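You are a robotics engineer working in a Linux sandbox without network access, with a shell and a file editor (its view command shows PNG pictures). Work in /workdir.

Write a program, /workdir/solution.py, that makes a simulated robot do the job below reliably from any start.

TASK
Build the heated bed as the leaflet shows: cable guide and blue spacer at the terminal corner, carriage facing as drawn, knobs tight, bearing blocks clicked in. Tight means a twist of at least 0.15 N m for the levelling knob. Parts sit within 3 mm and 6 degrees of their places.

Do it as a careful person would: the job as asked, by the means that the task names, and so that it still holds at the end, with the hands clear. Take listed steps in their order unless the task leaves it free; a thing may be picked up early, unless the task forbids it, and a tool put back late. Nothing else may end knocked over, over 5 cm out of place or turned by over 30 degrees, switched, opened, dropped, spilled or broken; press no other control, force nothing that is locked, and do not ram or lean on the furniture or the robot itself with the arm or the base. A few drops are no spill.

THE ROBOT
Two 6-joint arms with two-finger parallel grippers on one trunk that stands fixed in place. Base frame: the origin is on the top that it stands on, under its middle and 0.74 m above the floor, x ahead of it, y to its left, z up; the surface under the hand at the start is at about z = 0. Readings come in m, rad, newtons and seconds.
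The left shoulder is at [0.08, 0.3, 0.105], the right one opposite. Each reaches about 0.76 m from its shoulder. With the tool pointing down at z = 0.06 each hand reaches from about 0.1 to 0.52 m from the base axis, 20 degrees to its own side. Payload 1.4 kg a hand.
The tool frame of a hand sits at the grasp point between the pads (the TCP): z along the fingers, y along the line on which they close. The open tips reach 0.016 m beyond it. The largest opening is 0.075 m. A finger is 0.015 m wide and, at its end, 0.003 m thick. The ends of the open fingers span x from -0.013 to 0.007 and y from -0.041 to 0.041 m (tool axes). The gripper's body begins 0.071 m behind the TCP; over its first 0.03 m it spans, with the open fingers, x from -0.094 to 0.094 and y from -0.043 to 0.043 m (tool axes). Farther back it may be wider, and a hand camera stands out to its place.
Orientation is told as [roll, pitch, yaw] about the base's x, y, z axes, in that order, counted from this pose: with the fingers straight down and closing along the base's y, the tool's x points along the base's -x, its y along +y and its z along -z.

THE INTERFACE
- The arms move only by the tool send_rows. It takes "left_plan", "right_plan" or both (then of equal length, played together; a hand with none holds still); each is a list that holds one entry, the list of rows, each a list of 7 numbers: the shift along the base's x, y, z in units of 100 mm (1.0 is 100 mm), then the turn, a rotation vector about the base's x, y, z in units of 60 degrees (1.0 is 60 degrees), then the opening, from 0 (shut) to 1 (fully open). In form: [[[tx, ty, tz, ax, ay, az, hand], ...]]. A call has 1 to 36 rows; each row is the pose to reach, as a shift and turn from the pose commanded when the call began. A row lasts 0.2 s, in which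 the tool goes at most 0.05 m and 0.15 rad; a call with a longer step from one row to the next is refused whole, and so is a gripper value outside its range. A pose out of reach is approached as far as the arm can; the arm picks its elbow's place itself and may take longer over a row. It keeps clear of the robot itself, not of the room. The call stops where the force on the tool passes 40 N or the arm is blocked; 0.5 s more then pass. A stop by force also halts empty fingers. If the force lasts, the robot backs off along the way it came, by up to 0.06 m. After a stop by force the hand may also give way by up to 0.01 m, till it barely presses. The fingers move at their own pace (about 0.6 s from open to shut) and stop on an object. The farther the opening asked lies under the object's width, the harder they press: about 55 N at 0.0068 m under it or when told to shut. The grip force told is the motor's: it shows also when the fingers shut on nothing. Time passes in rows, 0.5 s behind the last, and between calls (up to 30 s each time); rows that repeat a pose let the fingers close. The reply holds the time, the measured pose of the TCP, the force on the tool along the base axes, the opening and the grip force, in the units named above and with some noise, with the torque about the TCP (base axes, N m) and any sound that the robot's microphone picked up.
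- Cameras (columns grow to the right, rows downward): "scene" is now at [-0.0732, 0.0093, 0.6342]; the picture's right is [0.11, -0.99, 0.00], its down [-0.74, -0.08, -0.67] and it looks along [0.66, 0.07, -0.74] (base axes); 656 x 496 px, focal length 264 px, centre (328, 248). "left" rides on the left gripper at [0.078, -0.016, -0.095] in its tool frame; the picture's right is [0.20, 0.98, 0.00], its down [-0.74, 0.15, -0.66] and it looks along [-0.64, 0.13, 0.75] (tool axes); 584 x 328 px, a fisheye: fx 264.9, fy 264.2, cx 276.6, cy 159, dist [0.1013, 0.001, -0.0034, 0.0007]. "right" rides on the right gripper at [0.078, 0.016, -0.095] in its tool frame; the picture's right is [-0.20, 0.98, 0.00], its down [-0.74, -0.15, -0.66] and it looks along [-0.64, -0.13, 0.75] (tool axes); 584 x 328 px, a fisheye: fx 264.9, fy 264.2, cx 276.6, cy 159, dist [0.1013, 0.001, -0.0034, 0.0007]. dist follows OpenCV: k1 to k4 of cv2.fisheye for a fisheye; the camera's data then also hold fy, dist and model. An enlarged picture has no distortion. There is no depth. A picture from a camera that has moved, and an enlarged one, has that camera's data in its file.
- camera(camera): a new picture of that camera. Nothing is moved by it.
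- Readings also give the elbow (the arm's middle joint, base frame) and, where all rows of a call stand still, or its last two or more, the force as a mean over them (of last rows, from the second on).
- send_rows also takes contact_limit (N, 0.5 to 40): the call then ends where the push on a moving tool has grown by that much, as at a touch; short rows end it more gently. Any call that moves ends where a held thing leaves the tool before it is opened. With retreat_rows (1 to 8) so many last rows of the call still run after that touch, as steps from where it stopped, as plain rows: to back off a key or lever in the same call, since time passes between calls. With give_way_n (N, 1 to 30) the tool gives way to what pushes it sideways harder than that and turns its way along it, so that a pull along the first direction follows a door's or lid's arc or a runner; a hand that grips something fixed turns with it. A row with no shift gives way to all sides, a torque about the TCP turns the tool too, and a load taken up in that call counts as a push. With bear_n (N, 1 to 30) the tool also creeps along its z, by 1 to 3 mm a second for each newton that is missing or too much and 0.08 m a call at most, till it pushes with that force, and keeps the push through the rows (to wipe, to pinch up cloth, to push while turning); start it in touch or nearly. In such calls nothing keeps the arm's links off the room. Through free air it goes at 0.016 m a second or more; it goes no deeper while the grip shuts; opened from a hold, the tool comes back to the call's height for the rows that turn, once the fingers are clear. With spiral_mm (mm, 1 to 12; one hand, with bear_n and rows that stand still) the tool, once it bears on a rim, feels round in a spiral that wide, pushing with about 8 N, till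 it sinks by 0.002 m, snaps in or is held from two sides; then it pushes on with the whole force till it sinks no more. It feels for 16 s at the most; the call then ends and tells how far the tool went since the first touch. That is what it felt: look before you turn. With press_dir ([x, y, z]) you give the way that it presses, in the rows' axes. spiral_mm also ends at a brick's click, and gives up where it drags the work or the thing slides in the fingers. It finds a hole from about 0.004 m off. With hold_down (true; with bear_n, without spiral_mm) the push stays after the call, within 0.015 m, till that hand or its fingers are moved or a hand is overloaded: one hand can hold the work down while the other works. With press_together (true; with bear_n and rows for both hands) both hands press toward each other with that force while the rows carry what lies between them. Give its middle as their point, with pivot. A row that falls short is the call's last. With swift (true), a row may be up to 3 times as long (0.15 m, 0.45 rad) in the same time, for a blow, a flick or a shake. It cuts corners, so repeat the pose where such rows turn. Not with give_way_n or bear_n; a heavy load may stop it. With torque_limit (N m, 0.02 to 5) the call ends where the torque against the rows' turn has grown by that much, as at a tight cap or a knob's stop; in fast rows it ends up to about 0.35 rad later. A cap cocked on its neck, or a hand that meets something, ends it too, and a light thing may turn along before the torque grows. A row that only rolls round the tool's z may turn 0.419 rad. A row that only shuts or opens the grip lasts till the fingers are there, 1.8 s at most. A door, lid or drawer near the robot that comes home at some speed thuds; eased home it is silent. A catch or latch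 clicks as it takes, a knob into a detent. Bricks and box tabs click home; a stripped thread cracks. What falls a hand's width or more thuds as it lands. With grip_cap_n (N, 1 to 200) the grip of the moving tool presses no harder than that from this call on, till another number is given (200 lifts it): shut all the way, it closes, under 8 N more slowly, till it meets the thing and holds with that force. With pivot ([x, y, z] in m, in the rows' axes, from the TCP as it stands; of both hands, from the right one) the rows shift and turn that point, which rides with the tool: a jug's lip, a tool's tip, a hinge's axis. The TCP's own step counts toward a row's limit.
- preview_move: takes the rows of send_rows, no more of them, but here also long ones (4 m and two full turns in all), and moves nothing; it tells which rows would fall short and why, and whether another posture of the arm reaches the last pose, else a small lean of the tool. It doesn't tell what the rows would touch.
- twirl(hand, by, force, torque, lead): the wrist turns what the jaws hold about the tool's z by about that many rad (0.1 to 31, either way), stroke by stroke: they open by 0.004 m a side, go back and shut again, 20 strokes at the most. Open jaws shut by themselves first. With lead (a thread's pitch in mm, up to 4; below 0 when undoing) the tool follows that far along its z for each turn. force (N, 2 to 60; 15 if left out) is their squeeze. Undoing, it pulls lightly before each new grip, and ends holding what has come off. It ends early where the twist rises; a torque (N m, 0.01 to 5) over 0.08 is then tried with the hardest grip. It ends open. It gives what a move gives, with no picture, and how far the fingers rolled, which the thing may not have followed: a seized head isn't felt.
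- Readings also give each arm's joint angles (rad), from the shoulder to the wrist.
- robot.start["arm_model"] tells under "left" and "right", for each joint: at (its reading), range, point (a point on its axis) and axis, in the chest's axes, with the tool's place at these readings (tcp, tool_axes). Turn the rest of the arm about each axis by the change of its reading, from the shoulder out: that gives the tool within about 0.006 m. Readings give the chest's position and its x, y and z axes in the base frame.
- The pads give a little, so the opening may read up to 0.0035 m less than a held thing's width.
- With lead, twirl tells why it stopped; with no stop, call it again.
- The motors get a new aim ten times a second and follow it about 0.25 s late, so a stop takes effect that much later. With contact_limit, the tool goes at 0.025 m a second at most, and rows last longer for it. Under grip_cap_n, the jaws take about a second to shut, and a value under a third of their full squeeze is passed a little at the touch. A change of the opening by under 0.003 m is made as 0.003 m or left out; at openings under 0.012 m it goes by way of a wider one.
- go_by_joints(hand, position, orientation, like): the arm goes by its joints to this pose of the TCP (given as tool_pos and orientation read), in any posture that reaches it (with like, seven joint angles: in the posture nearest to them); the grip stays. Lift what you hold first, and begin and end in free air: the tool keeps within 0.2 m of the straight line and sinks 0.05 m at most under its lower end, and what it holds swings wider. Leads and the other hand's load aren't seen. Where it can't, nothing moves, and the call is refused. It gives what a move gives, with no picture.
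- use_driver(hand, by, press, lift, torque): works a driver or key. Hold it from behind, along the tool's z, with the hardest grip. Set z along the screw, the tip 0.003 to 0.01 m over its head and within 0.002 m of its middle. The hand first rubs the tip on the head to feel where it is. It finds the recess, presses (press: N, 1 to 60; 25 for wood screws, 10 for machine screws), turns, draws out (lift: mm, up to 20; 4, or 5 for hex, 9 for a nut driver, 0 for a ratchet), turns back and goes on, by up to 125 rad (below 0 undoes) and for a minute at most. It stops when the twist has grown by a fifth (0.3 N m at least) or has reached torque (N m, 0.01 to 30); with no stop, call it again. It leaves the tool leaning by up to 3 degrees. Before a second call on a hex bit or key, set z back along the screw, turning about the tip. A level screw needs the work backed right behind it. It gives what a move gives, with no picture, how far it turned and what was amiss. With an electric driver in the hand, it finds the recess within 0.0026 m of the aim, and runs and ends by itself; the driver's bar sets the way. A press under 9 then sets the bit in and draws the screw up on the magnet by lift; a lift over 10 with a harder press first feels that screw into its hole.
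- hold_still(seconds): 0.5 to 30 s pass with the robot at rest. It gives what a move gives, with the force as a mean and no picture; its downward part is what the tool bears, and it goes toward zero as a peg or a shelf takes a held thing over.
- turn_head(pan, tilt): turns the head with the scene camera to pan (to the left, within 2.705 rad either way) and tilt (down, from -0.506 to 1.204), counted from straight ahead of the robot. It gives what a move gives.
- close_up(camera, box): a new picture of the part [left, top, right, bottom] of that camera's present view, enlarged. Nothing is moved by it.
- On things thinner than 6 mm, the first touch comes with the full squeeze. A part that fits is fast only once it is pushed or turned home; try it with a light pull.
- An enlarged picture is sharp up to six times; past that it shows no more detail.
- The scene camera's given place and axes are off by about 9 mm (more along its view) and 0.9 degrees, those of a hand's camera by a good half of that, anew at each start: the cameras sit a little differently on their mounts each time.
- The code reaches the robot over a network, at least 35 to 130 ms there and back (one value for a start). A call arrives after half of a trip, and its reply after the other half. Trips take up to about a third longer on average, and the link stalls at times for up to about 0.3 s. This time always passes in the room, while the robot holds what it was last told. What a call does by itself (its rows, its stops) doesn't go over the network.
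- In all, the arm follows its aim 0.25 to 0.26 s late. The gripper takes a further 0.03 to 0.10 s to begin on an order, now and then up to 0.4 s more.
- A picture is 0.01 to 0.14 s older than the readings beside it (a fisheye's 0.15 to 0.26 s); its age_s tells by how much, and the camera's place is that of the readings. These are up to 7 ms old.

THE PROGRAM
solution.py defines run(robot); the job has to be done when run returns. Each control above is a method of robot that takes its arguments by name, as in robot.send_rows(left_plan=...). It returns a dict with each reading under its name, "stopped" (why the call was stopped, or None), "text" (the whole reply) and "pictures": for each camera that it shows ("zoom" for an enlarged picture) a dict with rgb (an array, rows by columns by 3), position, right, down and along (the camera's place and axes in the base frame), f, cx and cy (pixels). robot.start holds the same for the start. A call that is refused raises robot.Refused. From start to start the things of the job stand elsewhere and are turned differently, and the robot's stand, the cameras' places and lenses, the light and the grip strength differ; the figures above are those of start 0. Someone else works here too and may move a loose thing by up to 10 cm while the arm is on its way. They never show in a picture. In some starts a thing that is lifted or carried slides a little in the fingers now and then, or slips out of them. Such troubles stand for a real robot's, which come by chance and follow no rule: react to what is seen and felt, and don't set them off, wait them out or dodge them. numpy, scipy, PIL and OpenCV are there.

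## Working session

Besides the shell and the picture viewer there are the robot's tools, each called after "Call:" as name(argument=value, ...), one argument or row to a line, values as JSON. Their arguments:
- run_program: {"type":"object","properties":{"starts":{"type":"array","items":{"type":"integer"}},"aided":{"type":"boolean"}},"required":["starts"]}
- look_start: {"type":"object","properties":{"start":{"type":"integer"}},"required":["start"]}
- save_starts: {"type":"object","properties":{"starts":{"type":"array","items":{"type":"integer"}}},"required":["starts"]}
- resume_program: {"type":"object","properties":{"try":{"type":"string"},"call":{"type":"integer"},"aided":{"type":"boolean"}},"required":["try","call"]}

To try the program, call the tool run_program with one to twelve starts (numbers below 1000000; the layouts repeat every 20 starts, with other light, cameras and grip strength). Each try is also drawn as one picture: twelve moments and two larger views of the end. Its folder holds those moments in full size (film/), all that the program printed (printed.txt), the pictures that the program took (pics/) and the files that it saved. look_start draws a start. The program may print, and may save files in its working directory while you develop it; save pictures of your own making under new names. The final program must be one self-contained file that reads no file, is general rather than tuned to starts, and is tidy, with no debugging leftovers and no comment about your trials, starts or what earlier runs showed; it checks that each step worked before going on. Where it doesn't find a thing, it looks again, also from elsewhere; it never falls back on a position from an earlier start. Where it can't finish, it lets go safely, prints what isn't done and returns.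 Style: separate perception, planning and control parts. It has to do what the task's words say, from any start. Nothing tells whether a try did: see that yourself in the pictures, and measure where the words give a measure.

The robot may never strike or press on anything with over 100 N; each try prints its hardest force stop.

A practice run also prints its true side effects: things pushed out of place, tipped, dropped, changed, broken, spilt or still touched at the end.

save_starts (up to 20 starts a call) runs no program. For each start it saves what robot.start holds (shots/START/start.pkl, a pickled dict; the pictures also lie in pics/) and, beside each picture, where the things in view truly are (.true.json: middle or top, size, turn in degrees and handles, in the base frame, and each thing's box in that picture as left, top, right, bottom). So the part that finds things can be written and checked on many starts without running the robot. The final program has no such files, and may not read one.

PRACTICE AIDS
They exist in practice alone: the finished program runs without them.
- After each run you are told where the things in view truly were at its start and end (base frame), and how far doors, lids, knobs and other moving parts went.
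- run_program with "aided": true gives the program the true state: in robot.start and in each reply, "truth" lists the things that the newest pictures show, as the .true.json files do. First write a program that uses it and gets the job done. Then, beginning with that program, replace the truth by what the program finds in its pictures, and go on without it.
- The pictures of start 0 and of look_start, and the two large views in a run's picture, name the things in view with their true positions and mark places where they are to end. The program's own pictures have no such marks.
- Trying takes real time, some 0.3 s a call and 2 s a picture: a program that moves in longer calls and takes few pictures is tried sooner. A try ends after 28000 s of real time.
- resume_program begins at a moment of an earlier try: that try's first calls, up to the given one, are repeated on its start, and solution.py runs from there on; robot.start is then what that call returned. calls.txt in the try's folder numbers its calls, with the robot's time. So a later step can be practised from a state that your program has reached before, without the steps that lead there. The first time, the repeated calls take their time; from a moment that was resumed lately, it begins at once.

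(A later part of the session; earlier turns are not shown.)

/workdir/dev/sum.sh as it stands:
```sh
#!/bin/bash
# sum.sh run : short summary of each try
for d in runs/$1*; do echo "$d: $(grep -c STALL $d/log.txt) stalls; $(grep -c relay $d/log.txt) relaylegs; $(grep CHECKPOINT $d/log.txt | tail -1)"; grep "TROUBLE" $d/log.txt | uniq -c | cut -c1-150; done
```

Call:
run_program(
  starts=[200,201,202,203,204,205,206,207,208,209,210,211],
)

```text
start 200: the program ran to its end; ended at 1331 s after 1179 calls; force stops 0; side effects: none; picture: runs/056_start200/film.png
truly, at the start (base frame, m): heated bed middle [0.337, 0.079, 0.017], turned -98.0 degrees; cable guide middle [0.261, -0.076, 0.009], turned -102.0 degrees; short spacer middle [0.184, -0.162, 0.007], turned -26.0 degrees; tall spacer middle [0.236, -0.205, 0.009], turned 34.0 degrees; tall spacer middle [0.212, -0.121, 0.009], turned -67.0 degrees; tall spacer middle [0.301, -0.198, 0.009], turned 10.0 degrees; bed carriage middle [0.301, 0.373, 0.014], turned 91.0 degrees; levelling knob middle [0.306, -0.289, 0.007], turned -72.0 degrees; levelling knob middle [0.456, -0.113, 0.007], turned -100.0 degrees; levelling knob middle [0.389, -0.098, 0.007], turned -151.0 degrees; levelling knob middle [0.384, -0.204, 0.007], turned 29.0 degrees; bearing block middle [0.496, -0.182, 0.013], turned 165.0 degrees; bearing block middle [0.563, -0.173, 0.013], turned 79.0 degrees; bearing block middle [0.61, -0.293, 0.013], turned 43.0 degrees; leaflet middle [0.619, 0.09, 0.133], turned -90.0 degrees
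truly, at the end (base frame, m): heated bed middle [0.334, 0.083, 0.017], turned -100.0 degrees; tall spacer middle [0.402, -0.016, 0.013], turned 54.0 degrees; bed carriage middle [0.334, 0.084, 0.036], turned -100.0 degrees; levelling knob middle [0.402, -0.016, 0.032], turned -30.0 degrees; levelling knob middle [0.432, 0.151, 0.032], turned -39.0 degrees; levelling knob middle [0.265, 0.182, 0.032], turned 164.0 degrees; levelling knob middle [0.235, 0.014, 0.032], turned 9.0 degrees; bearing block middle [0.317, 0.123, 0.039], turned -99.0 degrees; bearing block middle [0.364, 0.115, 0.039], turned -101.0 degrees; bearing block middle [0.327, 0.048, 0.039], turned 80.0 degrees; filament guide middle [0.235, -0.802, 0.045], turned -90.0 degrees; spool roller middle [0.235, -0.854, 0.02], turned 0.0 degrees; roller rest middle [0.235, -0.86, 0.011], turned -90.0 degrees; spool roller middle [0.235, -0.909, 0.02], turned 0.0 degrees
undone []

start 201: the program ran to its end; ended at 1241 s after 1162 calls; force stops 0; side effects: none; picture: runs/056_start201/film.png
truly, at the start (base frame, m): heated bed middle [0.351, 0.042, 0.017], turned -91.0 degrees; cable guide middle [0.174, -0.06, 0.009], turned 131.0 degrees; short spacer middle [0.171, -0.299, 0.007], turned 139.0 degrees; tall spacer middle [0.239, -0.185, 0.009], turned 155.0 degrees; tall spacer middle [0.283, -0.135, 0.009], turned 61.0 degrees; tall spacer middle [0.287, -0.188, 0.009], turned -64.0 degrees; bed carriage middle [0.304, 0.348, 0.014], turned 169.0 degrees; levelling knob middle [0.341, -0.371, 0.007], turned -175.0 degrees; levelling knob middle [0.454, -0.109, 0.007], turned 75.0 degrees; levelling knob middle [0.339, -0.168, 0.007], turned 5.0 degrees; levelling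 knob middle [0.529, -0.302, 0.007], turned -161.0 degrees; bearing block middle [0.535, -0.092, 0.013], turned -96.0 degrees; bearing block middle [0.446, -0.276, 0.013], turned -70.0 degrees; bearing block middle [0.541, -0.213, 0.013], turned 153.0 degrees; leaflet middle [0.671, 0.056, 0.133], turned -89.0 degrees
truly, at the end (base frame, m): heated bed middle [0.346, 0.045, 0.017], turned -91.0 degrees; tall spacer middle [0.43, -0.042, 0.013], turned -66.0 degrees; bed carriage middle [0.347, 0.044, 0.036], turned -91.0 degrees; levelling knob middle [0.259, -0.039, 0.032], turned -136.0 degrees; levelling knob middle [0.433, 0.128, 0.032], turned 95.0 degrees; levelling knob middle [0.263, 0.131, 0.032], turned -16.0 degrees; levelling knob middle [0.429, -0.042, 0.032], turned 139.0 degrees; bearing block middle [0.371, 0.08, 0.039], turned -91.0 degrees; bearing block middle [0.346, 0.008, 0.039], turned -91.0 degrees; bearing block middle [0.323, 0.081, 0.039], turned -91.0 degrees; filament guide middle [0.285, -0.852, 0.045], turned -90.0 degrees; spool roller middle [0.285, -0.904, 0.02], turned 0.0 degrees; roller rest middle [0.285, -0.91, 0.011], turned -90.0 degrees
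trouble: the orange spacer is not seen where it was
trouble: the bearing block is not seen where it was
undone []

start 202: the program ran to its end; ended at 1229 s after 1054 calls; force stops 0; side effects: none; picture: runs/056_start202/film.png
truly, at the start (base frame, m): heated bed middle [0.296, 0.192, 0.017], turned -99.0 degrees; cable guide middle [0.162, -0.014, 0.009], turned 137.0 degrees; short spacer middle [0.116, -0.11, 0.007], turned -58.0 degrees; tall spacer middle [0.205, -0.108, 0.009], turned 39.0 degrees; tall spacer middle [0.224, -0.069, 0.009], turned 105.0 degrees; tall spacer middle [0.17, -0.067, 0.009], turned 162.0 degrees; bed carriage middle [0.261, 0.529, 0.014], turned 138.0 degrees; levelling knob middle [0.296, -0.262, 0.007], turned -8.0 degrees; levelling knob middle [0.275, 0.02, 0.007], turned -179.0 degrees; levelling knob middle [0.376, -0.134, 0.007], turned -96.0 degrees; levelling knob middle [0.347, -0.072, 0.007], turned -102.0 degrees; bearing block middle [0.368, 0.01, 0.013], turned 39.0 degrees; bearing block middle [0.546, -0.092, 0.013], turned -94.0 degrees; bearing block middle [0.474, -0.121, 0.013], turned 95.0 degrees; leaflet middle [0.578, 0.179, 0.133], turned -86.0 degrees
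truly, at the end (base frame, m): heated bed middle [0.287, 0.194, 0.017], turned -100.0 degrees; tall spacer middle [0.356, 0.096, 0.013], turned 80.0 degrees; bed carriage middle [0.286, 0.194, 0.036], turned -100.0 degrees; levelling knob middle [0.356, 0.096, 0.032], turned 63.0 degrees; levelling knob middle [0.217, 0.292, 0.032], turned 161.0 degrees; levelling knob middle [0.188, 0.125, 0.032], turned -119.0 degrees; levelling knob middle [0.385, 0.264, 0.032], turned -96.0 degrees; bearing block middle [0.269, 0.234, 0.039], turned 80.0 degrees; bearing block middle [0.28, 0.159, 0.039], turned 80.0 degrees; bearing block middle [0.316, 0.225, 0.039], turned -100.0 degrees; spool roller middle [0.235, -0.804, 0.02], turned 0.0 degrees; roller rest middle [0.235, -0.81, 0.011], turned -90.0 degrees; spool roller middle [0.235, -0.859, 0.02], turned 0.0 degrees; sample spool middle [0.39, -0.81, 0.075], turned -90.0 degrees; spool chock middle [0.39, -0.81, 0.013], turned -90.0 degrees
undone []

start 203: the program ran to its end; ended at 1286 s after 1153 calls; force stops 0; side effects: none; picture: runs/056_start203/film.png
truly, at the start (base frame, m): heated bed middle [0.28, 0.037, 0.017], turned -107.0 degrees; cable guide middle [0.238, -0.213, 0.009], turned 117.0 degrees; short spacer middle [0.243, -0.335, 0.007], turned -148.0 degrees; tall spacer middle [0.151, -0.205, 0.009], turned 132.0 degrees; tall spacer middle [0.333, -0.155, 0.009], turned -63.0 degrees; tall spacer middle [0.144, -0.162, 0.009], turned 30.0 degrees; bed carriage middle [0.267, 0.334, 0.014], turned 72.0 degrees; levelling knob middle [0.251, -0.452, 0.007], turned -79.0 degrees; levelling knob middle [0.326, -0.235, 0.007], turned 4.0 degrees; levelling knob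 middle [0.39, -0.24, 0.007], turned 38.0 degrees; levelling knob middle [0.312, -0.326, 0.007], turned -102.0 degrees; bearing block middle [0.462, -0.207, 0.013], turned -112.0 degrees; bearing block middle [0.486, -0.319, 0.013], turned -14.0 degrees; bearing block middle [0.555, -0.288, 0.013], turned 76.0 degrees; leaflet middle [0.591, 0.066, 0.133], turned -89.0 degrees
truly, at the end (base frame, m): heated bed middle [0.279, 0.037, 0.017], turned -111.0 degrees; bed carriage middle [0.279, 0.036, 0.036], turned -111.0 degrees; levelling knob middle [0.328, -0.073, 0.032], turned 22.0 degrees; levelling knob middle [0.388, 0.086, 0.032], turned -17.0 degrees; levelling knob middle [0.23, 0.147, 0.032], turned 86.0 degrees; levelling knob middle [0.169, -0.012, 0.032], turned -99.0 degrees; bearing block middle [0.314, 0.061, 0.039], turned -112.0 degrees; bearing block middle [0.269, 0.078, 0.039], turned 69.0 degrees; bearing block middle [0.266, 0.002, 0.039], turned 70.0 degrees; filament guide middle [0.235, -0.902, 0.045], turned -90.0 degrees
undone []

start 204: the program ran to its end; ended at 1100 s after 1078 calls; force stops 1, the hardest at 40 N; side effects: none; picture: runs/056_start204/film.png
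truly, at the start (base frame, m): heated bed middle [0.287, -0.074, 0.017], turned 76.0 degrees; cable guide middle [0.275, -0.271, 0.009], turned -108.0 degrees; short spacer middle [0.326, -0.543, 0.007], turned 58.0 degrees; tall spacer middle [0.247, -0.385, 0.009], turned 117.0 degrees; tall spacer middle [0.344, -0.308, 0.009], turned -70.0 degrees; tall spacer middle [0.365, -0.346, 0.009], turned -19.0 degrees; bed carriage middle [0.375, 0.284, 0.014], turned 47.0 degrees; levelling knob middle [0.312, -0.431, 0.007], turned 25.0 degrees; levelling knob middle [0.462, -0.251, 0.007], turned -115.0 degrees; levelling knob middle [0.427, -0.322, 0.007], turned 115.0 degrees; bearing block middle [0.475, -0.166, 0.013], turned 54.0 degrees; bearing block middle [0.537, -0.237, 0.013], turned -77.0 degrees; bearing block middle [0.494, -0.346, 0.013], turned -99.0 degrees; leaflet middle [0.654, 0.013, 0.133], turned -86.0 degrees
truly, at the end (base frame, m): heated bed middle [0.281, -0.079, 0.017], turned 74.0 degrees; cable guide middle [0.168, -0.136, 0.012], turned 74.0 degrees; bed carriage middle [0.281, -0.08, 0.036], turned 74.0 degrees; levelling knob middle [0.176, -0.137, 0.032], turned -7.0 degrees; levelling knob middle [0.223, 0.026, 0.032], turned -55.0 degrees; levelling knob middle [0.387, -0.021, 0.032], turned 117.0 degrees; levelling knob middle [0.339, -0.184, 0.032], turned -1.0 degrees; bearing block middle [0.291, -0.045, 0.039], turned 74.0 degrees; bearing block middle [0.294, -0.121, 0.039], turned -106.0 degrees; bearing block middle [0.248, -0.107, 0.039], turned -105.0 degrees
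undone []

start 205: the program ran to its end; ended at 1179 s after 1101 calls; force stops 0; side effects: none; picture: runs/056_start205/film.png
truly, at the start (base frame, m): heated bed middle [0.315, 0.146, 0.017], turned -17.0 degrees; cable guide middle [0.24, -0.089, 0.009], turned -10.0 degrees; short spacer middle [0.17, -0.185, 0.007], turned -30.0 degrees; tall spacer middle [0.224, -0.017, 0.009], turned -47.0 degrees; tall spacer middle [0.353, -0.018, 0.009], turned 55.0 degrees; tall spacer middle [0.335, -0.12, 0.009], turned 3.0 degrees; bed carriage middle [0.227, 0.484, 0.014], turned -99.0 degrees; levelling knob middle [0.366, -0.255, 0.007], turned 138.0 degrees; levelling knob middle [0.45, -0.056, 0.007], turned 132.0 degrees; levelling knob middle [0.418, -0.125, 0.007], turned -91.0 degrees; levelling knob middle [0.297, -0.178, 0.007], turned -117.0 degrees; bearing block middle [0.537, -0.07, 0.013], turned 84.0 degrees; bearing block middle [0.529, -0.188, 0.013], turned -159.0 degrees; bearing block middle [0.512, -0.135, 0.013], turned 137.0 degrees; leaflet middle [0.63, 0.197, 0.133], turned -81.0 degrees
truly, at the end (base frame, m): heated bed middle [0.311, 0.147, 0.017], turned -16.0 degrees; tall spacer middle [0.416, 0.206, 0.013], turned 94.0 degrees; bed carriage middle [0.311, 0.148, 0.036], turned -15.0 degrees; levelling knob middle [0.37, 0.042, 0.032], turned -174.0 degrees; levelling knob middle [0.252, 0.252, 0.032], turned 49.0 degrees; levelling knob middle [0.206, 0.088, 0.032], turned -115.0 degrees; levelling knob middle [0.416, 0.206, 0.032], turned -85.0 degrees; bearing block middle [0.346, 0.138, 0.039], turned 164.0 degrees; bearing block middle [0.27, 0.134, 0.039], turned -16.0 degrees; bearing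 block middle [0.283, 0.18, 0.039], turned 165.0 degrees; spool roller middle [0.285, -0.804, 0.02], turned 0.0 degrees; roller rest middle [0.285, -0.81, 0.011], turned -90.0 degrees; spool roller middle [0.285, -0.859, 0.02], turned 0.0 degrees; sample spool middle [0.44, -0.81, 0.075], turned -90.0 degrees
undone []

start 206: the program ran to its end; ended at 1183 s after 1061 calls; force stops 0; side effects: none; picture: runs/056_start206/film.png
truly, at the start (base frame, m): heated bed middle [0.351, 0.022, 0.017], turned -6.0 degrees; cable guide middle [0.263, -0.214, 0.009], turned -114.0 degrees; short spacer middle [0.34, -0.367, 0.007], turned -54.0 degrees; tall spacer middle [0.053, -0.157, 0.009], turned -105.0 degrees; tall spacer middle [0.184, -0.093, 0.009], turned -92.0 degrees; tall spacer middle [0.345, -0.21, 0.009], turned -91.0 degrees; bed carriage middle [0.242, 0.346, 0.014], turned -98.0 degrees; levelling knob middle [0.386, -0.43, 0.007], turned -94.0 degrees; levelling knob middle [0.38, -0.146, 0.007], turned -79.0 degrees; levelling knob middle [0.271, -0.141, 0.007], turned -76.0 degrees; levelling knob middle [0.474, -0.3, 0.007], turned -66.0 degrees; bearing block middle [0.441, -0.165, 0.013], turned -110.0 degrees; bearing block middle [0.445, -0.217, 0.013], turned -22.0 degrees; bearing block middle [0.479, -0.367, 0.013], turned -74.0 degrees; leaflet middle [0.603, -0.003, 0.133], turned -92.0 degrees
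truly, at the end (base frame, m): heated bed middle [0.35, 0.019, 0.017], turned -6.0 degrees; bed carriage middle [0.35, 0.019, 0.036], turned -6.0 degrees; levelling knob middle [0.425, -0.075, 0.032], turned -127.0 degrees; levelling knob middle [0.444, 0.094, 0.032], turned -42.0 degrees; levelling knob middle [0.275, 0.113, 0.032], turned -147.0 degrees; levelling knob middle [0.256, -0.056, 0.032], turned -40.0 degrees; bearing block middle [0.386, 0.014, 0.039], turned -6.0 degrees; bearing block middle [0.317, 0.046, 0.039], turned -6.0 degrees; bearing block middle [0.312, -0.001, 0.039], turned -7.0 degrees; filament guide middle [0.235, -0.902, 0.045], turned -90.0 degrees
undone []

start 207: the program ran to its end; ended at 1379 s after 1179 calls; force stops 0; side effects: none; picture: runs/056_start207/film.png
truly, at the start (base frame, m): heated bed middle [0.296, 0.052, 0.017], turned -88.0 degrees; cable guide middle [0.276, -0.111, 0.009], turned 55.0 degrees; tall spacer middle [0.247, -0.196, 0.009], turned -38.0 degrees; tall spacer middle [0.29, -0.176, 0.009], turned -109.0 degrees; tall spacer middle [0.166, -0.202, 0.009], turned -53.0 degrees; bed carriage middle [0.416, 0.381, 0.014], turned 128.0 degrees; levelling knob middle [0.235, -0.402, 0.007], turned 72.0 degrees; levelling knob middle [0.472, -0.077, 0.007], turned 36.0 degrees; levelling knob middle [0.45, -0.235, 0.007], turned 43.0 degrees; levelling knob middle [0.364, -0.279, 0.007], turned -25.0 degrees; bearing block middle [0.473, -0.158, 0.013], turned -30.0 degrees; bearing block middle [0.456, -0.301, 0.013], turned 76.0 degrees; bearing block middle [0.608, -0.283, 0.013], turned -4.0 degrees; leaflet middle [0.628, 0.014, 0.133], turned -88.0 degrees
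truly, at the end (base frame, m): heated bed middle [0.295, 0.053, 0.017], turned -88.0 degrees; bed carriage middle [0.295, 0.052, 0.036], turned -89.0 degrees; levelling knob middle [0.213, -0.035, 0.032], turned 117.0 degrees; levelling knob middle [0.378, 0.14, 0.032], turned 75.0 degrees; levelling knob middle [0.383, -0.03, 0.032], turned -37.0 degrees; levelling knob middle [0.208, 0.135, 0.032], turned 56.0 degrees; bearing block middle [0.27, 0.088, 0.039], turned -89.0 degrees; bearing block middle [0.318, 0.089, 0.039], turned 91.0 degrees; bearing block middle [0.296, 0.016, 0.039], turned 92.0 degrees; filament guide middle [0.285, -0.852, 0.045], turned -90.0 degrees
trouble: the right hand was stopped: stopped in row 1 (right hand): the held thing left the tool; the commanded pose is now the measured one
undone []

start 208: the program ran to its end; ended at 1272 s after 1116 calls; force stops 0; side effects: none; picture: runs/056_start208/film.png
truly, at the start (base frame, m): heated bed middle [0.301, 0.032, 0.017], turned -101.0 degrees; cable guide middle [0.054, -0.106, 0.009], turned 101.0 degrees; short spacer middle [0.074, -0.433, 0.007], turned -4.0 degrees; tall spacer middle [0.138, -0.188, 0.009], turned -53.0 degrees; tall spacer middle [0.295, -0.125, 0.009], turned -28.0 degrees; tall spacer middle [0.283, -0.199, 0.009], turned -19.0 degrees; bed carriage middle [0.247, 0.317, 0.014], turned 25.0 degrees; levelling knob middle [0.329, -0.463, 0.007], turned 11.0 degrees; levelling knob middle [0.402, -0.177, 0.007], turned -22.0 degrees; levelling knob middle [0.214, -0.161, 0.007], turned 108.0 degrees; levelling knob middle [0.451, -0.344, 0.007], turned -72.0 degrees; bearing block middle [0.524, -0.184, 0.013], turned 41.0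 degrees; bearing block middle [0.516, -0.291, 0.013], turned 172.0 degrees; bearing block middle [0.288, -0.323, 0.013], turned -67.0 degrees; leaflet middle [0.59, 0.094, 0.133], turned -80.0 degrees
truly, at the end (base frame, m): heated bed middle [0.301, 0.033, 0.017], turned -102.0 degrees; bed carriage middle [0.302, 0.033, 0.036], turned -102.0 degrees; levelling knob middle [0.366, -0.068, 0.032], turned 94.0 degrees; levelling knob middle [0.403, 0.098, 0.032], turned -37.0 degrees; levelling knob middle [0.237, 0.134, 0.032], turned 86.0 degrees; levelling knob middle [0.2, -0.032, 0.032], turned -57.0 degrees; bearing block middle [0.294, -0.002, 0.039], turned 77.0 degrees; bearing block middle [0.286, 0.073, 0.039], turned -103.0 degrees; bearing block middle [0.333, 0.063, 0.039], turned 77.0 degrees; filament guide middle [0.235, -0.902, 0.045], turned -90.0 degrees
undone []

start 209: the program ran to its end; ended at 1880 s after 1676 calls; force stops 0; side effects: none; picture: runs/056_start209/film.png
truly, at the start (base frame, m): heated bed middle [0.386, 0.05, 0.017], turned -80.0 degrees; cable guide middle [0.354, -0.176, 0.009], turned -21.0 degrees; short spacer middle [0.254, -0.258, 0.007], turned -115.0 degrees; tall spacer middle [0.184, -0.229, 0.009], turned -9.0 degrees; tall spacer middle [0.441, -0.118, 0.009], turned 100.0 degrees; tall spacer middle [0.329, -0.284, 0.009], turned 69.0 degrees; bed carriage middle [0.333, 0.353, 0.014], turned -91.0 degrees; levelling knob middle [0.318, -0.39, 0.007], turned -171.0 degrees; levelling knob middle [0.425, -0.171, 0.007], turned -34.0 degrees; levelling knob middle [0.404, -0.263, 0.007], turned 50.0 degrees; levelling knob middle [0.42, -0.334, 0.007], turned -173.0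 degrees; bearing block middle [0.621, -0.143, 0.013], turned -174.0 degrees; bearing block middle [0.507, -0.236, 0.013], turned 171.0 degrees; bearing block middle [0.475, -0.409, 0.013], turned -65.0 degrees; leaflet middle [0.644, 0.11, 0.133], turned -95.0 degrees
truly, at the end (base frame, m): heated bed middle [0.383, 0.05, 0.017], turned -82.0 degrees; tall spacer middle [0.48, -0.022, 0.013], turned 93.0 degrees; bed carriage middle [0.383, 0.051, 0.036], turned -82.0 degrees; levelling knob middle [0.311, -0.046, 0.032], turned -146.0 degrees; levelling knob middle [0.455, 0.147, 0.032], turned 42.0 degrees; levelling knob middle [0.287, 0.123, 0.032], turned 53.0 degrees; levelling knob middle [0.479, -0.022, 0.032], turned -154.0 degrees; bearing block middle [0.642, -0.11, 0.013], turned 179.0 degrees; bearing block middle [0.402, 0.09, 0.039], turned 98.0 degrees; bearing block middle [0.355, 0.083, 0.039], turned -82.0 degrees; filament guide middle [0.285, -0.852, 0.045], turned -90.0 degrees; spool roller middle [0.285, -0.904, 0.02], turned 0.0 degrees; roller rest middle [0.285, -0.91, 0.011], turned -90.0 degrees
trouble: the fingers did not close on the bearing block
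trouble: the bearing block is not seen where it was
trouble: the fingers did not close on the bearing block
trouble: the bearing block is not seen where it was
trouble: the bearing block is not seen where it was
trouble: no hand can take the bearing block where it lies and bring it to its place
trouble: no hand can take the bearing block where it lies and bring it to its place
trouble: no hand can take the bearing block where it lies and bring it to its place
trouble: no hand can take the bearing block where it lies and bring it to its place
trouble: no hand can take the bearing block where it lies and bring it to its place
trouble: no hand can take the bearing block where it lies and bring it to its place
trouble: no hand can take the bearing block where it lies and bring it to its place
undone ['bearing block 3']

start 210: the program ran to its end; ended at 1728 s after 1641 calls; force stops 0; side effects: none; picture: runs/056_start210/film.png
truly, at the start (base frame, m): heated bed middle [0.385, 0.072, 0.017], turned -80.0 degrees; cable guide middle [0.259, -0.091, 0.009], turned -74.0 degrees; short spacer middle [0.237, -0.237, 0.007], turned 178.0 degrees; tall spacer middle [0.277, -0.246, 0.009], turned -99.0 degrees; tall spacer middle [0.402, -0.087, 0.009], turned 15.0 degrees; tall spacer middle [0.349, -0.104, 0.009], turned -140.0 degrees; bed carriage middle [0.331, 0.381, 0.014], turned -64.0 degrees; levelling knob middle [0.216, -0.306, 0.007], turned -40.0 degrees; levelling knob middle [0.394, -0.168, 0.007], turned -8.0 degrees; levelling knob middle [0.465, -0.196, 0.007], turned 25.0 degrees; levelling knob middle [0.36, -0.312, 0.007], turned -48.0 degrees; bearing block middle [0.471, -0.117, 0.013], turned 93.0 degrees; bearing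 block middle [0.638, -0.231, 0.013], turned 103.0 degrees; bearing block middle [0.507, -0.289, 0.013], turned 175.0 degrees; leaflet middle [0.669, 0.04, 0.133], turned -90.0 degrees
truly, at the end (base frame, m): heated bed middle [0.385, 0.074, 0.017], turned -80.0 degrees; tall spacer middle [0.482, 0.004, 0.013], turned 27.0 degrees; bed carriage middle [0.385, 0.073, 0.036], turned -80.0 degrees; levelling knob middle [0.315, -0.024, 0.032], turned -32.0 degrees; levelling knob middle [0.455, 0.171, 0.032], turned 79.0 degrees; levelling knob middle [0.287, 0.143, 0.032], turned 34.0 degrees; levelling knob middle [0.483, 0.004, 0.032], turned -99.0 degrees; bearing block middle [0.402, 0.113, 0.039], turned 99.0 degrees; bearing block middle [0.391, 0.038, 0.039], turned 99.0 degrees; bearing block middle [0.355, 0.105, 0.039], turned -80.0 degrees; spool roller middle [0.285, -0.904, 0.02], turned 0.0 degrees
trouble: the orange spacer 2 does not go on
trouble: the left hand was stopped: stopped in row 3 (left hand): the held thing left the tool; the commanded pose is now the measured one
trouble: the bearing block 2 has not clicked in
trouble: the bearing block is not seen where it was
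undone []

start 211: the program ran to its end; ended at 1274 s after 1216 calls; force stops 0; side effects: none; picture: runs/056_start211/film.png
truly, at the start (base frame, m): heated bed middle [0.325, -0.08, 0.017], turned -89.0 degrees; cable guide middle [0.179, -0.198, 0.009], turned -160.0 degrees; short spacer middle [0.209, -0.418, 0.007], turned 0.0 degrees; tall spacer middle [0.33, -0.355, 0.009], turned -164.0 degrees; tall spacer middle [0.244, -0.233, 0.009], turned -164.0 degrees; tall spacer middle [0.181, -0.289, 0.009], turned 20.0 degrees; bed carriage middle [0.31, 0.223, 0.014], turned 30.0 degrees; levelling knob middle [0.479, -0.215, 0.007], turned -96.0 degrees; levelling knob middle [0.42, -0.253, 0.007], turned -93.0 degrees; levelling knob middle [0.345, -0.412, 0.007], turned -25.0 degrees; bearing block middle [0.451, -0.312, 0.013], turned -160.0 degrees; bearing block middle [0.457, -0.395, 0.013], turned -96.0 degrees; bearing block middle [0.634, -0.323, 0.013], turned 151.0 degrees; leaflet middle [0.619, -0.06, 0.133], turned -90.0 degrees
truly, at the end (base frame, m): heated bed middle [0.327, -0.074, 0.017], turned -91.0 degrees; bed carriage middle [0.328, -0.074, 0.036], turned -91.0 degrees; levelling knob middle [0.241, -0.158, 0.032], turned -131.0 degrees; levelling knob middle [0.413, 0.01, 0.032], turned -117.0 degrees; levelling knob middle [0.243, 0.012, 0.032], turned -34.0 degrees; levelling knob middle [0.411, -0.16, 0.032], turned -71.0 degrees; bearing block middle [0.304, -0.038, 0.039], turned -91.0 degrees; bearing block middle [0.352, -0.039, 0.039], turned -90.0 degrees; bearing block middle [0.327, -0.11, 0.039], turned 90.0 degrees
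trouble: the knob 3 has stuck before it is down
undone []
```

```bash
cd /workdir && bash dev/sum.sh 056 && grep -n "bearing block\|TROUBLE\|^.*leg " runs/056_start209/log.txt | tail -70 | cut -c1-220
```

```text
runs/056_start200: 2 stalls; 4 relaylegs; CHECKPOINT end calls 1177 time 1330.00 real 2172
runs/056_start201: 0 stalls; 6 relaylegs; CHECKPOINT end calls 1160 time 1240.20 real 2073
      1 TROUBLE install the orange spacer is not seen where it was 
      1 TROUBLE install the bearing block is not seen where it was 
runs/056_start202: 1 stalls; 3 relaylegs; CHECKPOINT end calls 1052 time 1227.20 real 1948
runs/056_start203: 4 stalls; 4 relaylegs; CHECKPOINT end calls 1151 time 1284.60 real 2157
runs/056_start204: 2 stalls; 0 relaylegs; CHECKPOINT end calls 1076 time 1098.50 real 1857
runs/056_start205: 5 stalls; 1 relaylegs; CHECKPOINT end calls 1099 time 1177.70 real 1991
runs/056_start206: 1 stalls; 1 relaylegs; CHECKPOINT end calls 1059 time 1181.70 real 1905
runs/056_start207: 2 stalls; 4 relaylegs; CHECKPOINT end calls 1177 time 1378.00 real 2051
      1 TROUBLE install the right hand was stopped: stopped in row 1 (right hand): the held thing left the tool; the commanded pose is now the measure
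runs/056_start208: 1 stalls; 2 relaylegs; CHECKPOINT end calls 1114 time 1269.90 real 2029
runs/056_start209: 7 stalls; 8 relaylegs; CHECKPOINT end calls 1674 time 1878.80 real 2841
      1 TROUBLE install the fingers did not close on the bearing block 
      1 TROUBLE install the bearing block is not seen where it was 
      1 TROUBLE install the fingers did not close on the bearing block 
      2 TROUBLE install the bearing block is not seen where it was 
      7 TROUBLE install no hand can take the bearing block where it lies and bring it to its place 
runs/056_start210: 16 stalls; 4 relaylegs; CHECKPOINT end calls 1639 time 1726.70 real 2596
      1 TROUBLE install the orange spacer 2 does not go on 
      1 TROUBLE install the left hand was stopped: stopped in row 3 (left hand): the held thing left the tool; the commanded pose is now the measured 
      1 TROUBLE install the bearing block 2 has not clicked in 
      1 TROUBLE install the bearing block is not seen where it was 
runs/056_start211: 7 stalls; 2 relaylegs; CHECKPOINT end calls 1214 time 1272.80 real 2068
      1 TROUBLE install the knob 3 has stuck before it is down 
1960:  fit t7 bearing block ['d661'] [623.7 -128.7 -0.0 | 15.0 0.0] -> [618.4 -133.2 2.6 | -3.8 8.7] 0.74 119 [0.15 0.17 0.08]
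1973:  fit bearing block ['d662'] [622.8 -129.3 2.3 | 4.7 0.0] -> [623.2 -128.4 1.8 | 5.3 0.8] 0.91 209 [0.07 0.06 0.02]
1975:TROUBLE install the fingers did not close on the bearing block 
1990:  fit bearing block ['d671'] [635.8 -117.3 0.0 | 0.0 0.0] -> [635.8 -117.3 0.0 | 0.0 0.0] 0.00 0 [4. 4. 2.]
1991:  fit bearing block ['d672'] [635.8 -117.3 0.0 | 30.0 0.0] -> [635.8 -117.3 0.0 | 30.0 0.0] 0.00 0 [4. 4. 2.]
1992:  fit bearing block ['d673'] [635.8 -117.3 0.0 | 60.0 0.0] -> [635.8 -117.3 0.0 | 60.0 0.0] 0.00 0 [4. 4. 2.]
1993:  fit bearing block ['d674'] [635.8 -117.3 0.0 | 90.0 0.0] -> [635.8 -117.3 0.0 | 90.0 0.0] 0.00 0 [4. 4. 2.]
1994:  fit bearing block ['d675'] [635.8 -117.3 0.0 | 120.0 0.0] -> [635.8 -117.3 0.0 | 120.0 0.0] 0.00 0 [4. 4. 2.]
1995:  fit bearing block ['d676'] [635.8 -117.3 0.0 | 150.0 0.0] -> [635.8 -117.3 0.0 | 150.0 0.0] 0.00 0 [4. 4. 2.]
1996:  fit bearing block ['d677'] [635.8 -117.3 0.0 | 0.0 0.0] -> [635.8 -117.3 0.0 | 0.0 0.0] 0.00 0 [5. 5. 6.]
1997:  fit bearing block ['d678'] [635.8 -117.3 0.0 | 0.0 0.0] -> [635.8 -117.3 0.0 | 0.0 0.0] 0.00 0 [5. 5. 6.]
1998:TROUBLE install the bearing block is not seen where it was 
2011:  fit bearing block ['d686'] [635.8 -117.3 0.0 | 0.0 0.0] -> [635.8 -117.3 0.0 | -0.0 0.0] 0.00 0 [4. 4. 2.]
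2012:  fit bearing block ['d687'] [635.8 -117.3 0.0 | 30.0 0.0] -> [635.8 -117.3 0.0 | 30.0 0.0] 0.00 0 [4. 4. 2.]
2013:  fit bearing block ['d688'] [635.8 -117.3 0.0 | 60.0 0.0] -> [635.8 -117.3 0.0 | 60.0 0.0] 0.00 0 [4. 4. 2.]
2014:  fit bearing block ['d689'] [635.8 -117.3 0.0 | 90.0 0.0] -> [635.8 -117.3 0.0 | 90.0 0.0] 0.00 0 [4. 4. 2.]
2015:  fit bearing block ['d690'] [635.8 -117.3 0.0 | 120.0 0.0] -> [635.8 -117.3 0.0 | 120.0 0.0] 0.00 0 [4. 4. 2.]
2016:  fit bearing block ['d691'] [635.8 -117.3 0.0 | 150.0 0.0] -> [635.8 -117.3 0.0 | 150.0 0.0] 0.00 0 [4. 4. 2.]
2017:  fit bearing block ['d692'] [635.8 -117.3 0.0 | -0.0 0.0] -> [635.8 -117.3 -0.0 | -0.0 0.0] 0.00 0 [5. 5. 6.]
2018:  fit bearing block ['d693'] [635.8 -117.3 0.0 | 0.0 0.0] -> [635.8 -117.3 0.0 | -0.0 0.0] 0.00 0 [5. 5. 6.]
2019:TROUBLE install the bearing block is not seen where it was 
2032:  fit bearing block ['d701'] [635.7 -117.4 0.0 | 0.0 0.0] -> [641.5 -114.6 -1.0 | -2.7 0.2] 1.00 42 [2.   0.4  1.16]
2033:  fit bearing block ['d702'] [635.7 -117.4 0.0 | 30.0 0.0] -> [641.9 -115.0 2.8 | 18.9 0.1] 0.64 29 [2.44 0.52 1.5 ]
2034:  fit bearing block ['d703'] [635.7 -117.4 0.0 | 60.0 0.0] -> [632.6 -120.3 1.2 | 88.4 0.2] 0.75 40 [0.38 2.05 1.19]
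2035:  fit bearing block ['d704'] [635.7 -117.4 0.0 | 90.0 0.0] -> [635.7 -117.4 -0.0 | 90.0 0.0] 0.00 0 [4. 4. 2.]
2036:  fit bearing block ['d705'] [635.7 -117.4 0.0 | 120.0 0.0] -> [635.7 -117.4 -0.0 | 120.0 0.0] 0.00 0 [4. 4. 2.]
2037:  fit bearing block ['d706'] [635.7 -117.4 0.0 | 150.0 0.0] -> [642.0 -114.5 -1.3 | 177.3 0.2] 1.00 42 [2.   0.4  1.16]
2038:TROUBLE install no hand can take the bearing block where it lies and bring it to its place 
2045:  fit bearing block ['d709'] [640.6 -120.7 0.0 | 105.0 0.0] -> [636.8 -119.4 -0.9 | 92.3 0.1] 0.89 32 [0.36 2.48 1.33]
2046:  fit bearing block ['d710'] [640.6 -120.7 0.0 | 135.0 0.0] -> [640.6 -120.7 -0.0 | 135.0 0.0] 0.00 0 [4. 4. 2.]
2047:  fit bearing block ['d711'] [640.6 -120.7 0.0 | 165.0 0.0] -> [640.6 -120.7 -0.0 | 165.0 0.0] 0.00 0 [4. 4. 2.]
2048:  fit bearing block ['d712'] [640.6 -120.7 0.0 | -165.0 0.0] -> [640.1 -113.7 0.1 | 176.0 0.1] 1.00 33 [2.34 0.6  1.43]
2049:  fit bearing block ['d713'] [640.6 -120.7 0.0 | -135.0 0.0] -> [641.9 -112.3 2.3 | -137.1 0.0] 0.97 30 [2.26 1.43 1.24]
2050:  fit bearing block ['d714'] [640.6 -120.7 0.0 | -105.0 0.0] -> [635.6 -119.0 -0.7 | -90.6 0.1] 0.89 32 [0.43 2.38 1.31]
2051:TROUBLE install no hand can take the bearing block where it lies and bring it to its place 
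2065:  fit bearing block ['d723'] [637.6 -116.5 0.0 | 0.0 0.0] -> [636.0 -116.4 1.1 | -3.2 0.2] 0.94 117 [0.3  0.07 0.17]
2066:  fit bearing block ['d724'] [637.6 -116.5 0.0 | 30.0 0.0] -> [636.0 -116.4 1.1 | -3.2 0.1] 0.94 117 [0.3  0.07 0.17]
2067:  fit bearing block ['d725'] [637.6 -116.5 0.0 | 60.0 0.0] -> [637.1 -114.9 -0.9 | 40.0 0.1] 0.21 29 [0.86 0.52 0.52]
2068:  fit bearing block ['d726'] [637.6 -116.5 0.0 | 90.0 0.0] -> [641.5 -119.0 -6.5 | 86.0 0.1] 0.33 56 [0.37 1.71 0.9 ]
2069:  fit bearing block ['d727'] [637.6 -116.5 0.0 | 120.0 0.0] -> [636.6 -117.7 2.3 | 124.8 0.0] 0.19 20 [0.82 1.65 1.1 ]
2070:  fit bearing block ['d728'] [637.6 -116.5 0.0 | 150.0 0.0] -> [636.1 -116.4 1.0 | 176.8 0.2] 0.93 116 [0.29 0.07 0.17]
2071:TROUBLE install no hand can take the bearing block where it lies and bring it to its place 
2078:  fit bearing block ['d731'] [637.5 -114.5 0.0 | 0.0 0.0] -> [635.3 -115.5 1.6 | -2.3 0.3] 0.92 151 [0.22 0.06 0.12]
2079:  fit bearing block ['d732'] [637.5 -114.5 0.0 | 30.0 0.0] -> [635.4 -115.5 1.6 | -2.3 0.3] 0.92 151 [0.22 0.06 0.13]
2080:  fit bearing block ['d733'] [637.5 -114.5 0.0 | 60.0 0.0] -> [635.4 -115.5 1.6 | -2.1 0.2] 0.91 150 [0.22 0.06 0.13]
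2081:  fit bearing block ['d734'] [637.5 -114.5 0.0 | 90.0 0.0] -> [638.8 -119.2 3.0 | 89.6 0.0] 0.29 67 [0.19 0.88 0.55]
2082:  fit bearing block ['d735'] [637.5 -114.5 0.0 | 120.0 0.0] -> [637.2 -114.5 -0.5 | 140.0 0.1] 0.17 28 [0.46 0.57 0.41]
2083:  fit bearing block ['d736'] [637.5 -114.5 0.0 | 150.0 0.0] -> [635.4 -115.5 1.5 | 177.7 0.3] 0.92 151 [0.23 0.06 0.13]
2084:TROUBLE install no hand can take the bearing block where it lies and bring it to its place 
2091:  fit bearing block ['d739'] [638.4 -113.4 0.0 | 0.0 0.0] -> [636.0 -114.7 1.4 | -1.6 0.1] 0.87 194 [0.21 0.06 0.12]
2092:  fit bearing block ['d740'] [638.4 -113.4 0.0 | 30.0 0.0] -> [636.0 -114.7 1.4 | -1.6 0.1] 0.87 194 [0.21 0.06 0.12]
2093:  fit bearing block ['d741'] [638.4 -113.4 0.0 | 60.0 0.0] -> [635.6 -118.1 1.7 | -1.2 0.4] 0.45 102 [0.26 0.16 0.15]
2094:  fit bearing block ['d742'] [638.4 -113.4 0.0 | 90.0 0.0] -> [632.7 -113.9 7.2 | 81.9 0.2] 0.24 52 [0.39 0.93 0.63]
2095:  fit bearing block ['d743'] [638.4 -113.4 0.0 | 120.0 0.0] -> [638.8 -113.6 -1.2 | 137.8 0.1] 0.14 25 [0.5  0.67 0.46]
2096:  fit bearing block ['d744'] [638.4 -113.4 0.0 | 150.0 0.0] -> [636.1 -114.6 1.4 | 178.4 0.1] 0.87 195 [0.21 0.06 0.12]
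2097:TROUBLE install no hand can take the bearing block where it lies and bring it to its place 
2104:  fit bearing block ['d747'] [638.9 -113.2 0.0 | 0.0 0.0] -> [636.6 -114.6 1.4 | -1.8 0.2] 0.87 195 [0.22 0.06 0.12]
2105:  fit bearing block ['d748'] [638.9 -113.2 0.0 | 30.0 0.0] -> [636.6 -114.6 1.4 | -1.7 0.2] 0.87 195 [0.22 0.06 0.12]
2106:  fit bearing block ['d749'] [638.9 -113.2 0.0 | 60.0 0.0] -> [633.2 -115.3 3.1 | -0.8 0.5] 0.48 110 [0.23 0.06 0.13]
2107:  fit bearing block ['d750'] [638.9 -113.2 0.0 | 90.0 0.0] -> [632.0 -114.1 7.8 | 82.4 0.3] 0.26 57 [0.38 0.91 0.6 ]
2108:  fit bearing block ['d751'] [638.9 -113.2 0.0 | 120.0 0.0] -> [638.8 -113.7 -0.9 | 137.3 0.1] 0.14 24 [0.44 0.62 0.43]
2109:  fit bearing block ['d752'] [638.9 -113.2 0.0 | 150.0 0.0] -> [636.5 -114.6 1.4 | 178.3 0.2] 0.85 191 [0.23 0.06 0.12]
2110:TROUBLE install no hand can take the bearing block where it lies and bring it to its place 
2123:  fit bearing block ['d760'] [638.9 -115.2 0.0 | 0.0 0.0] -> [636.8 -116.6 1.5 | -1.8 0.2] 0.86 195 [0.21 0.06 0.12]
2124:  fit bearing block ['d761'] [638.9 -115.2 0.0 | 30.0 0.0] -> [636.8 -116.6 1.5 | -1.8 0.2] 0.86 195 [0.21 0.06 0.12]
2125:  fit bearing block ['d762'] [638.9 -115.2 0.0 | 60.0 0.0] -> [637.8 -114.9 0.4 | 41.8 0.2] 0.15 30 [0.43 0.25 0.29]
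2126:  fit bearing block ['d763'] [638.9 -115.2 0.0 | 90.0 0.0] -> [635.7 -115.2 5.7 | 81.1 0.2] 0.25 55 [0.35 0.81 0.56]
2127:  fit bearing block ['d764'] [638.9 -115.2 0.0 | 120.0 0.0] -> [636.8 -115.2 0.5 | 148.2 0.1] 0.16 30 [0.43 0.42 0.34]
2128:  fit bearing block ['d765'] [638.9 -115.2 0.0 | 150.0 0.0] -> [636.8 -116.6 1.4 | 178.1 0.2] 0.85 193 [0.22 0.06 0.12]
2129:TROUBLE install no hand can take the bearing block where it lies and bring it to its place 
```

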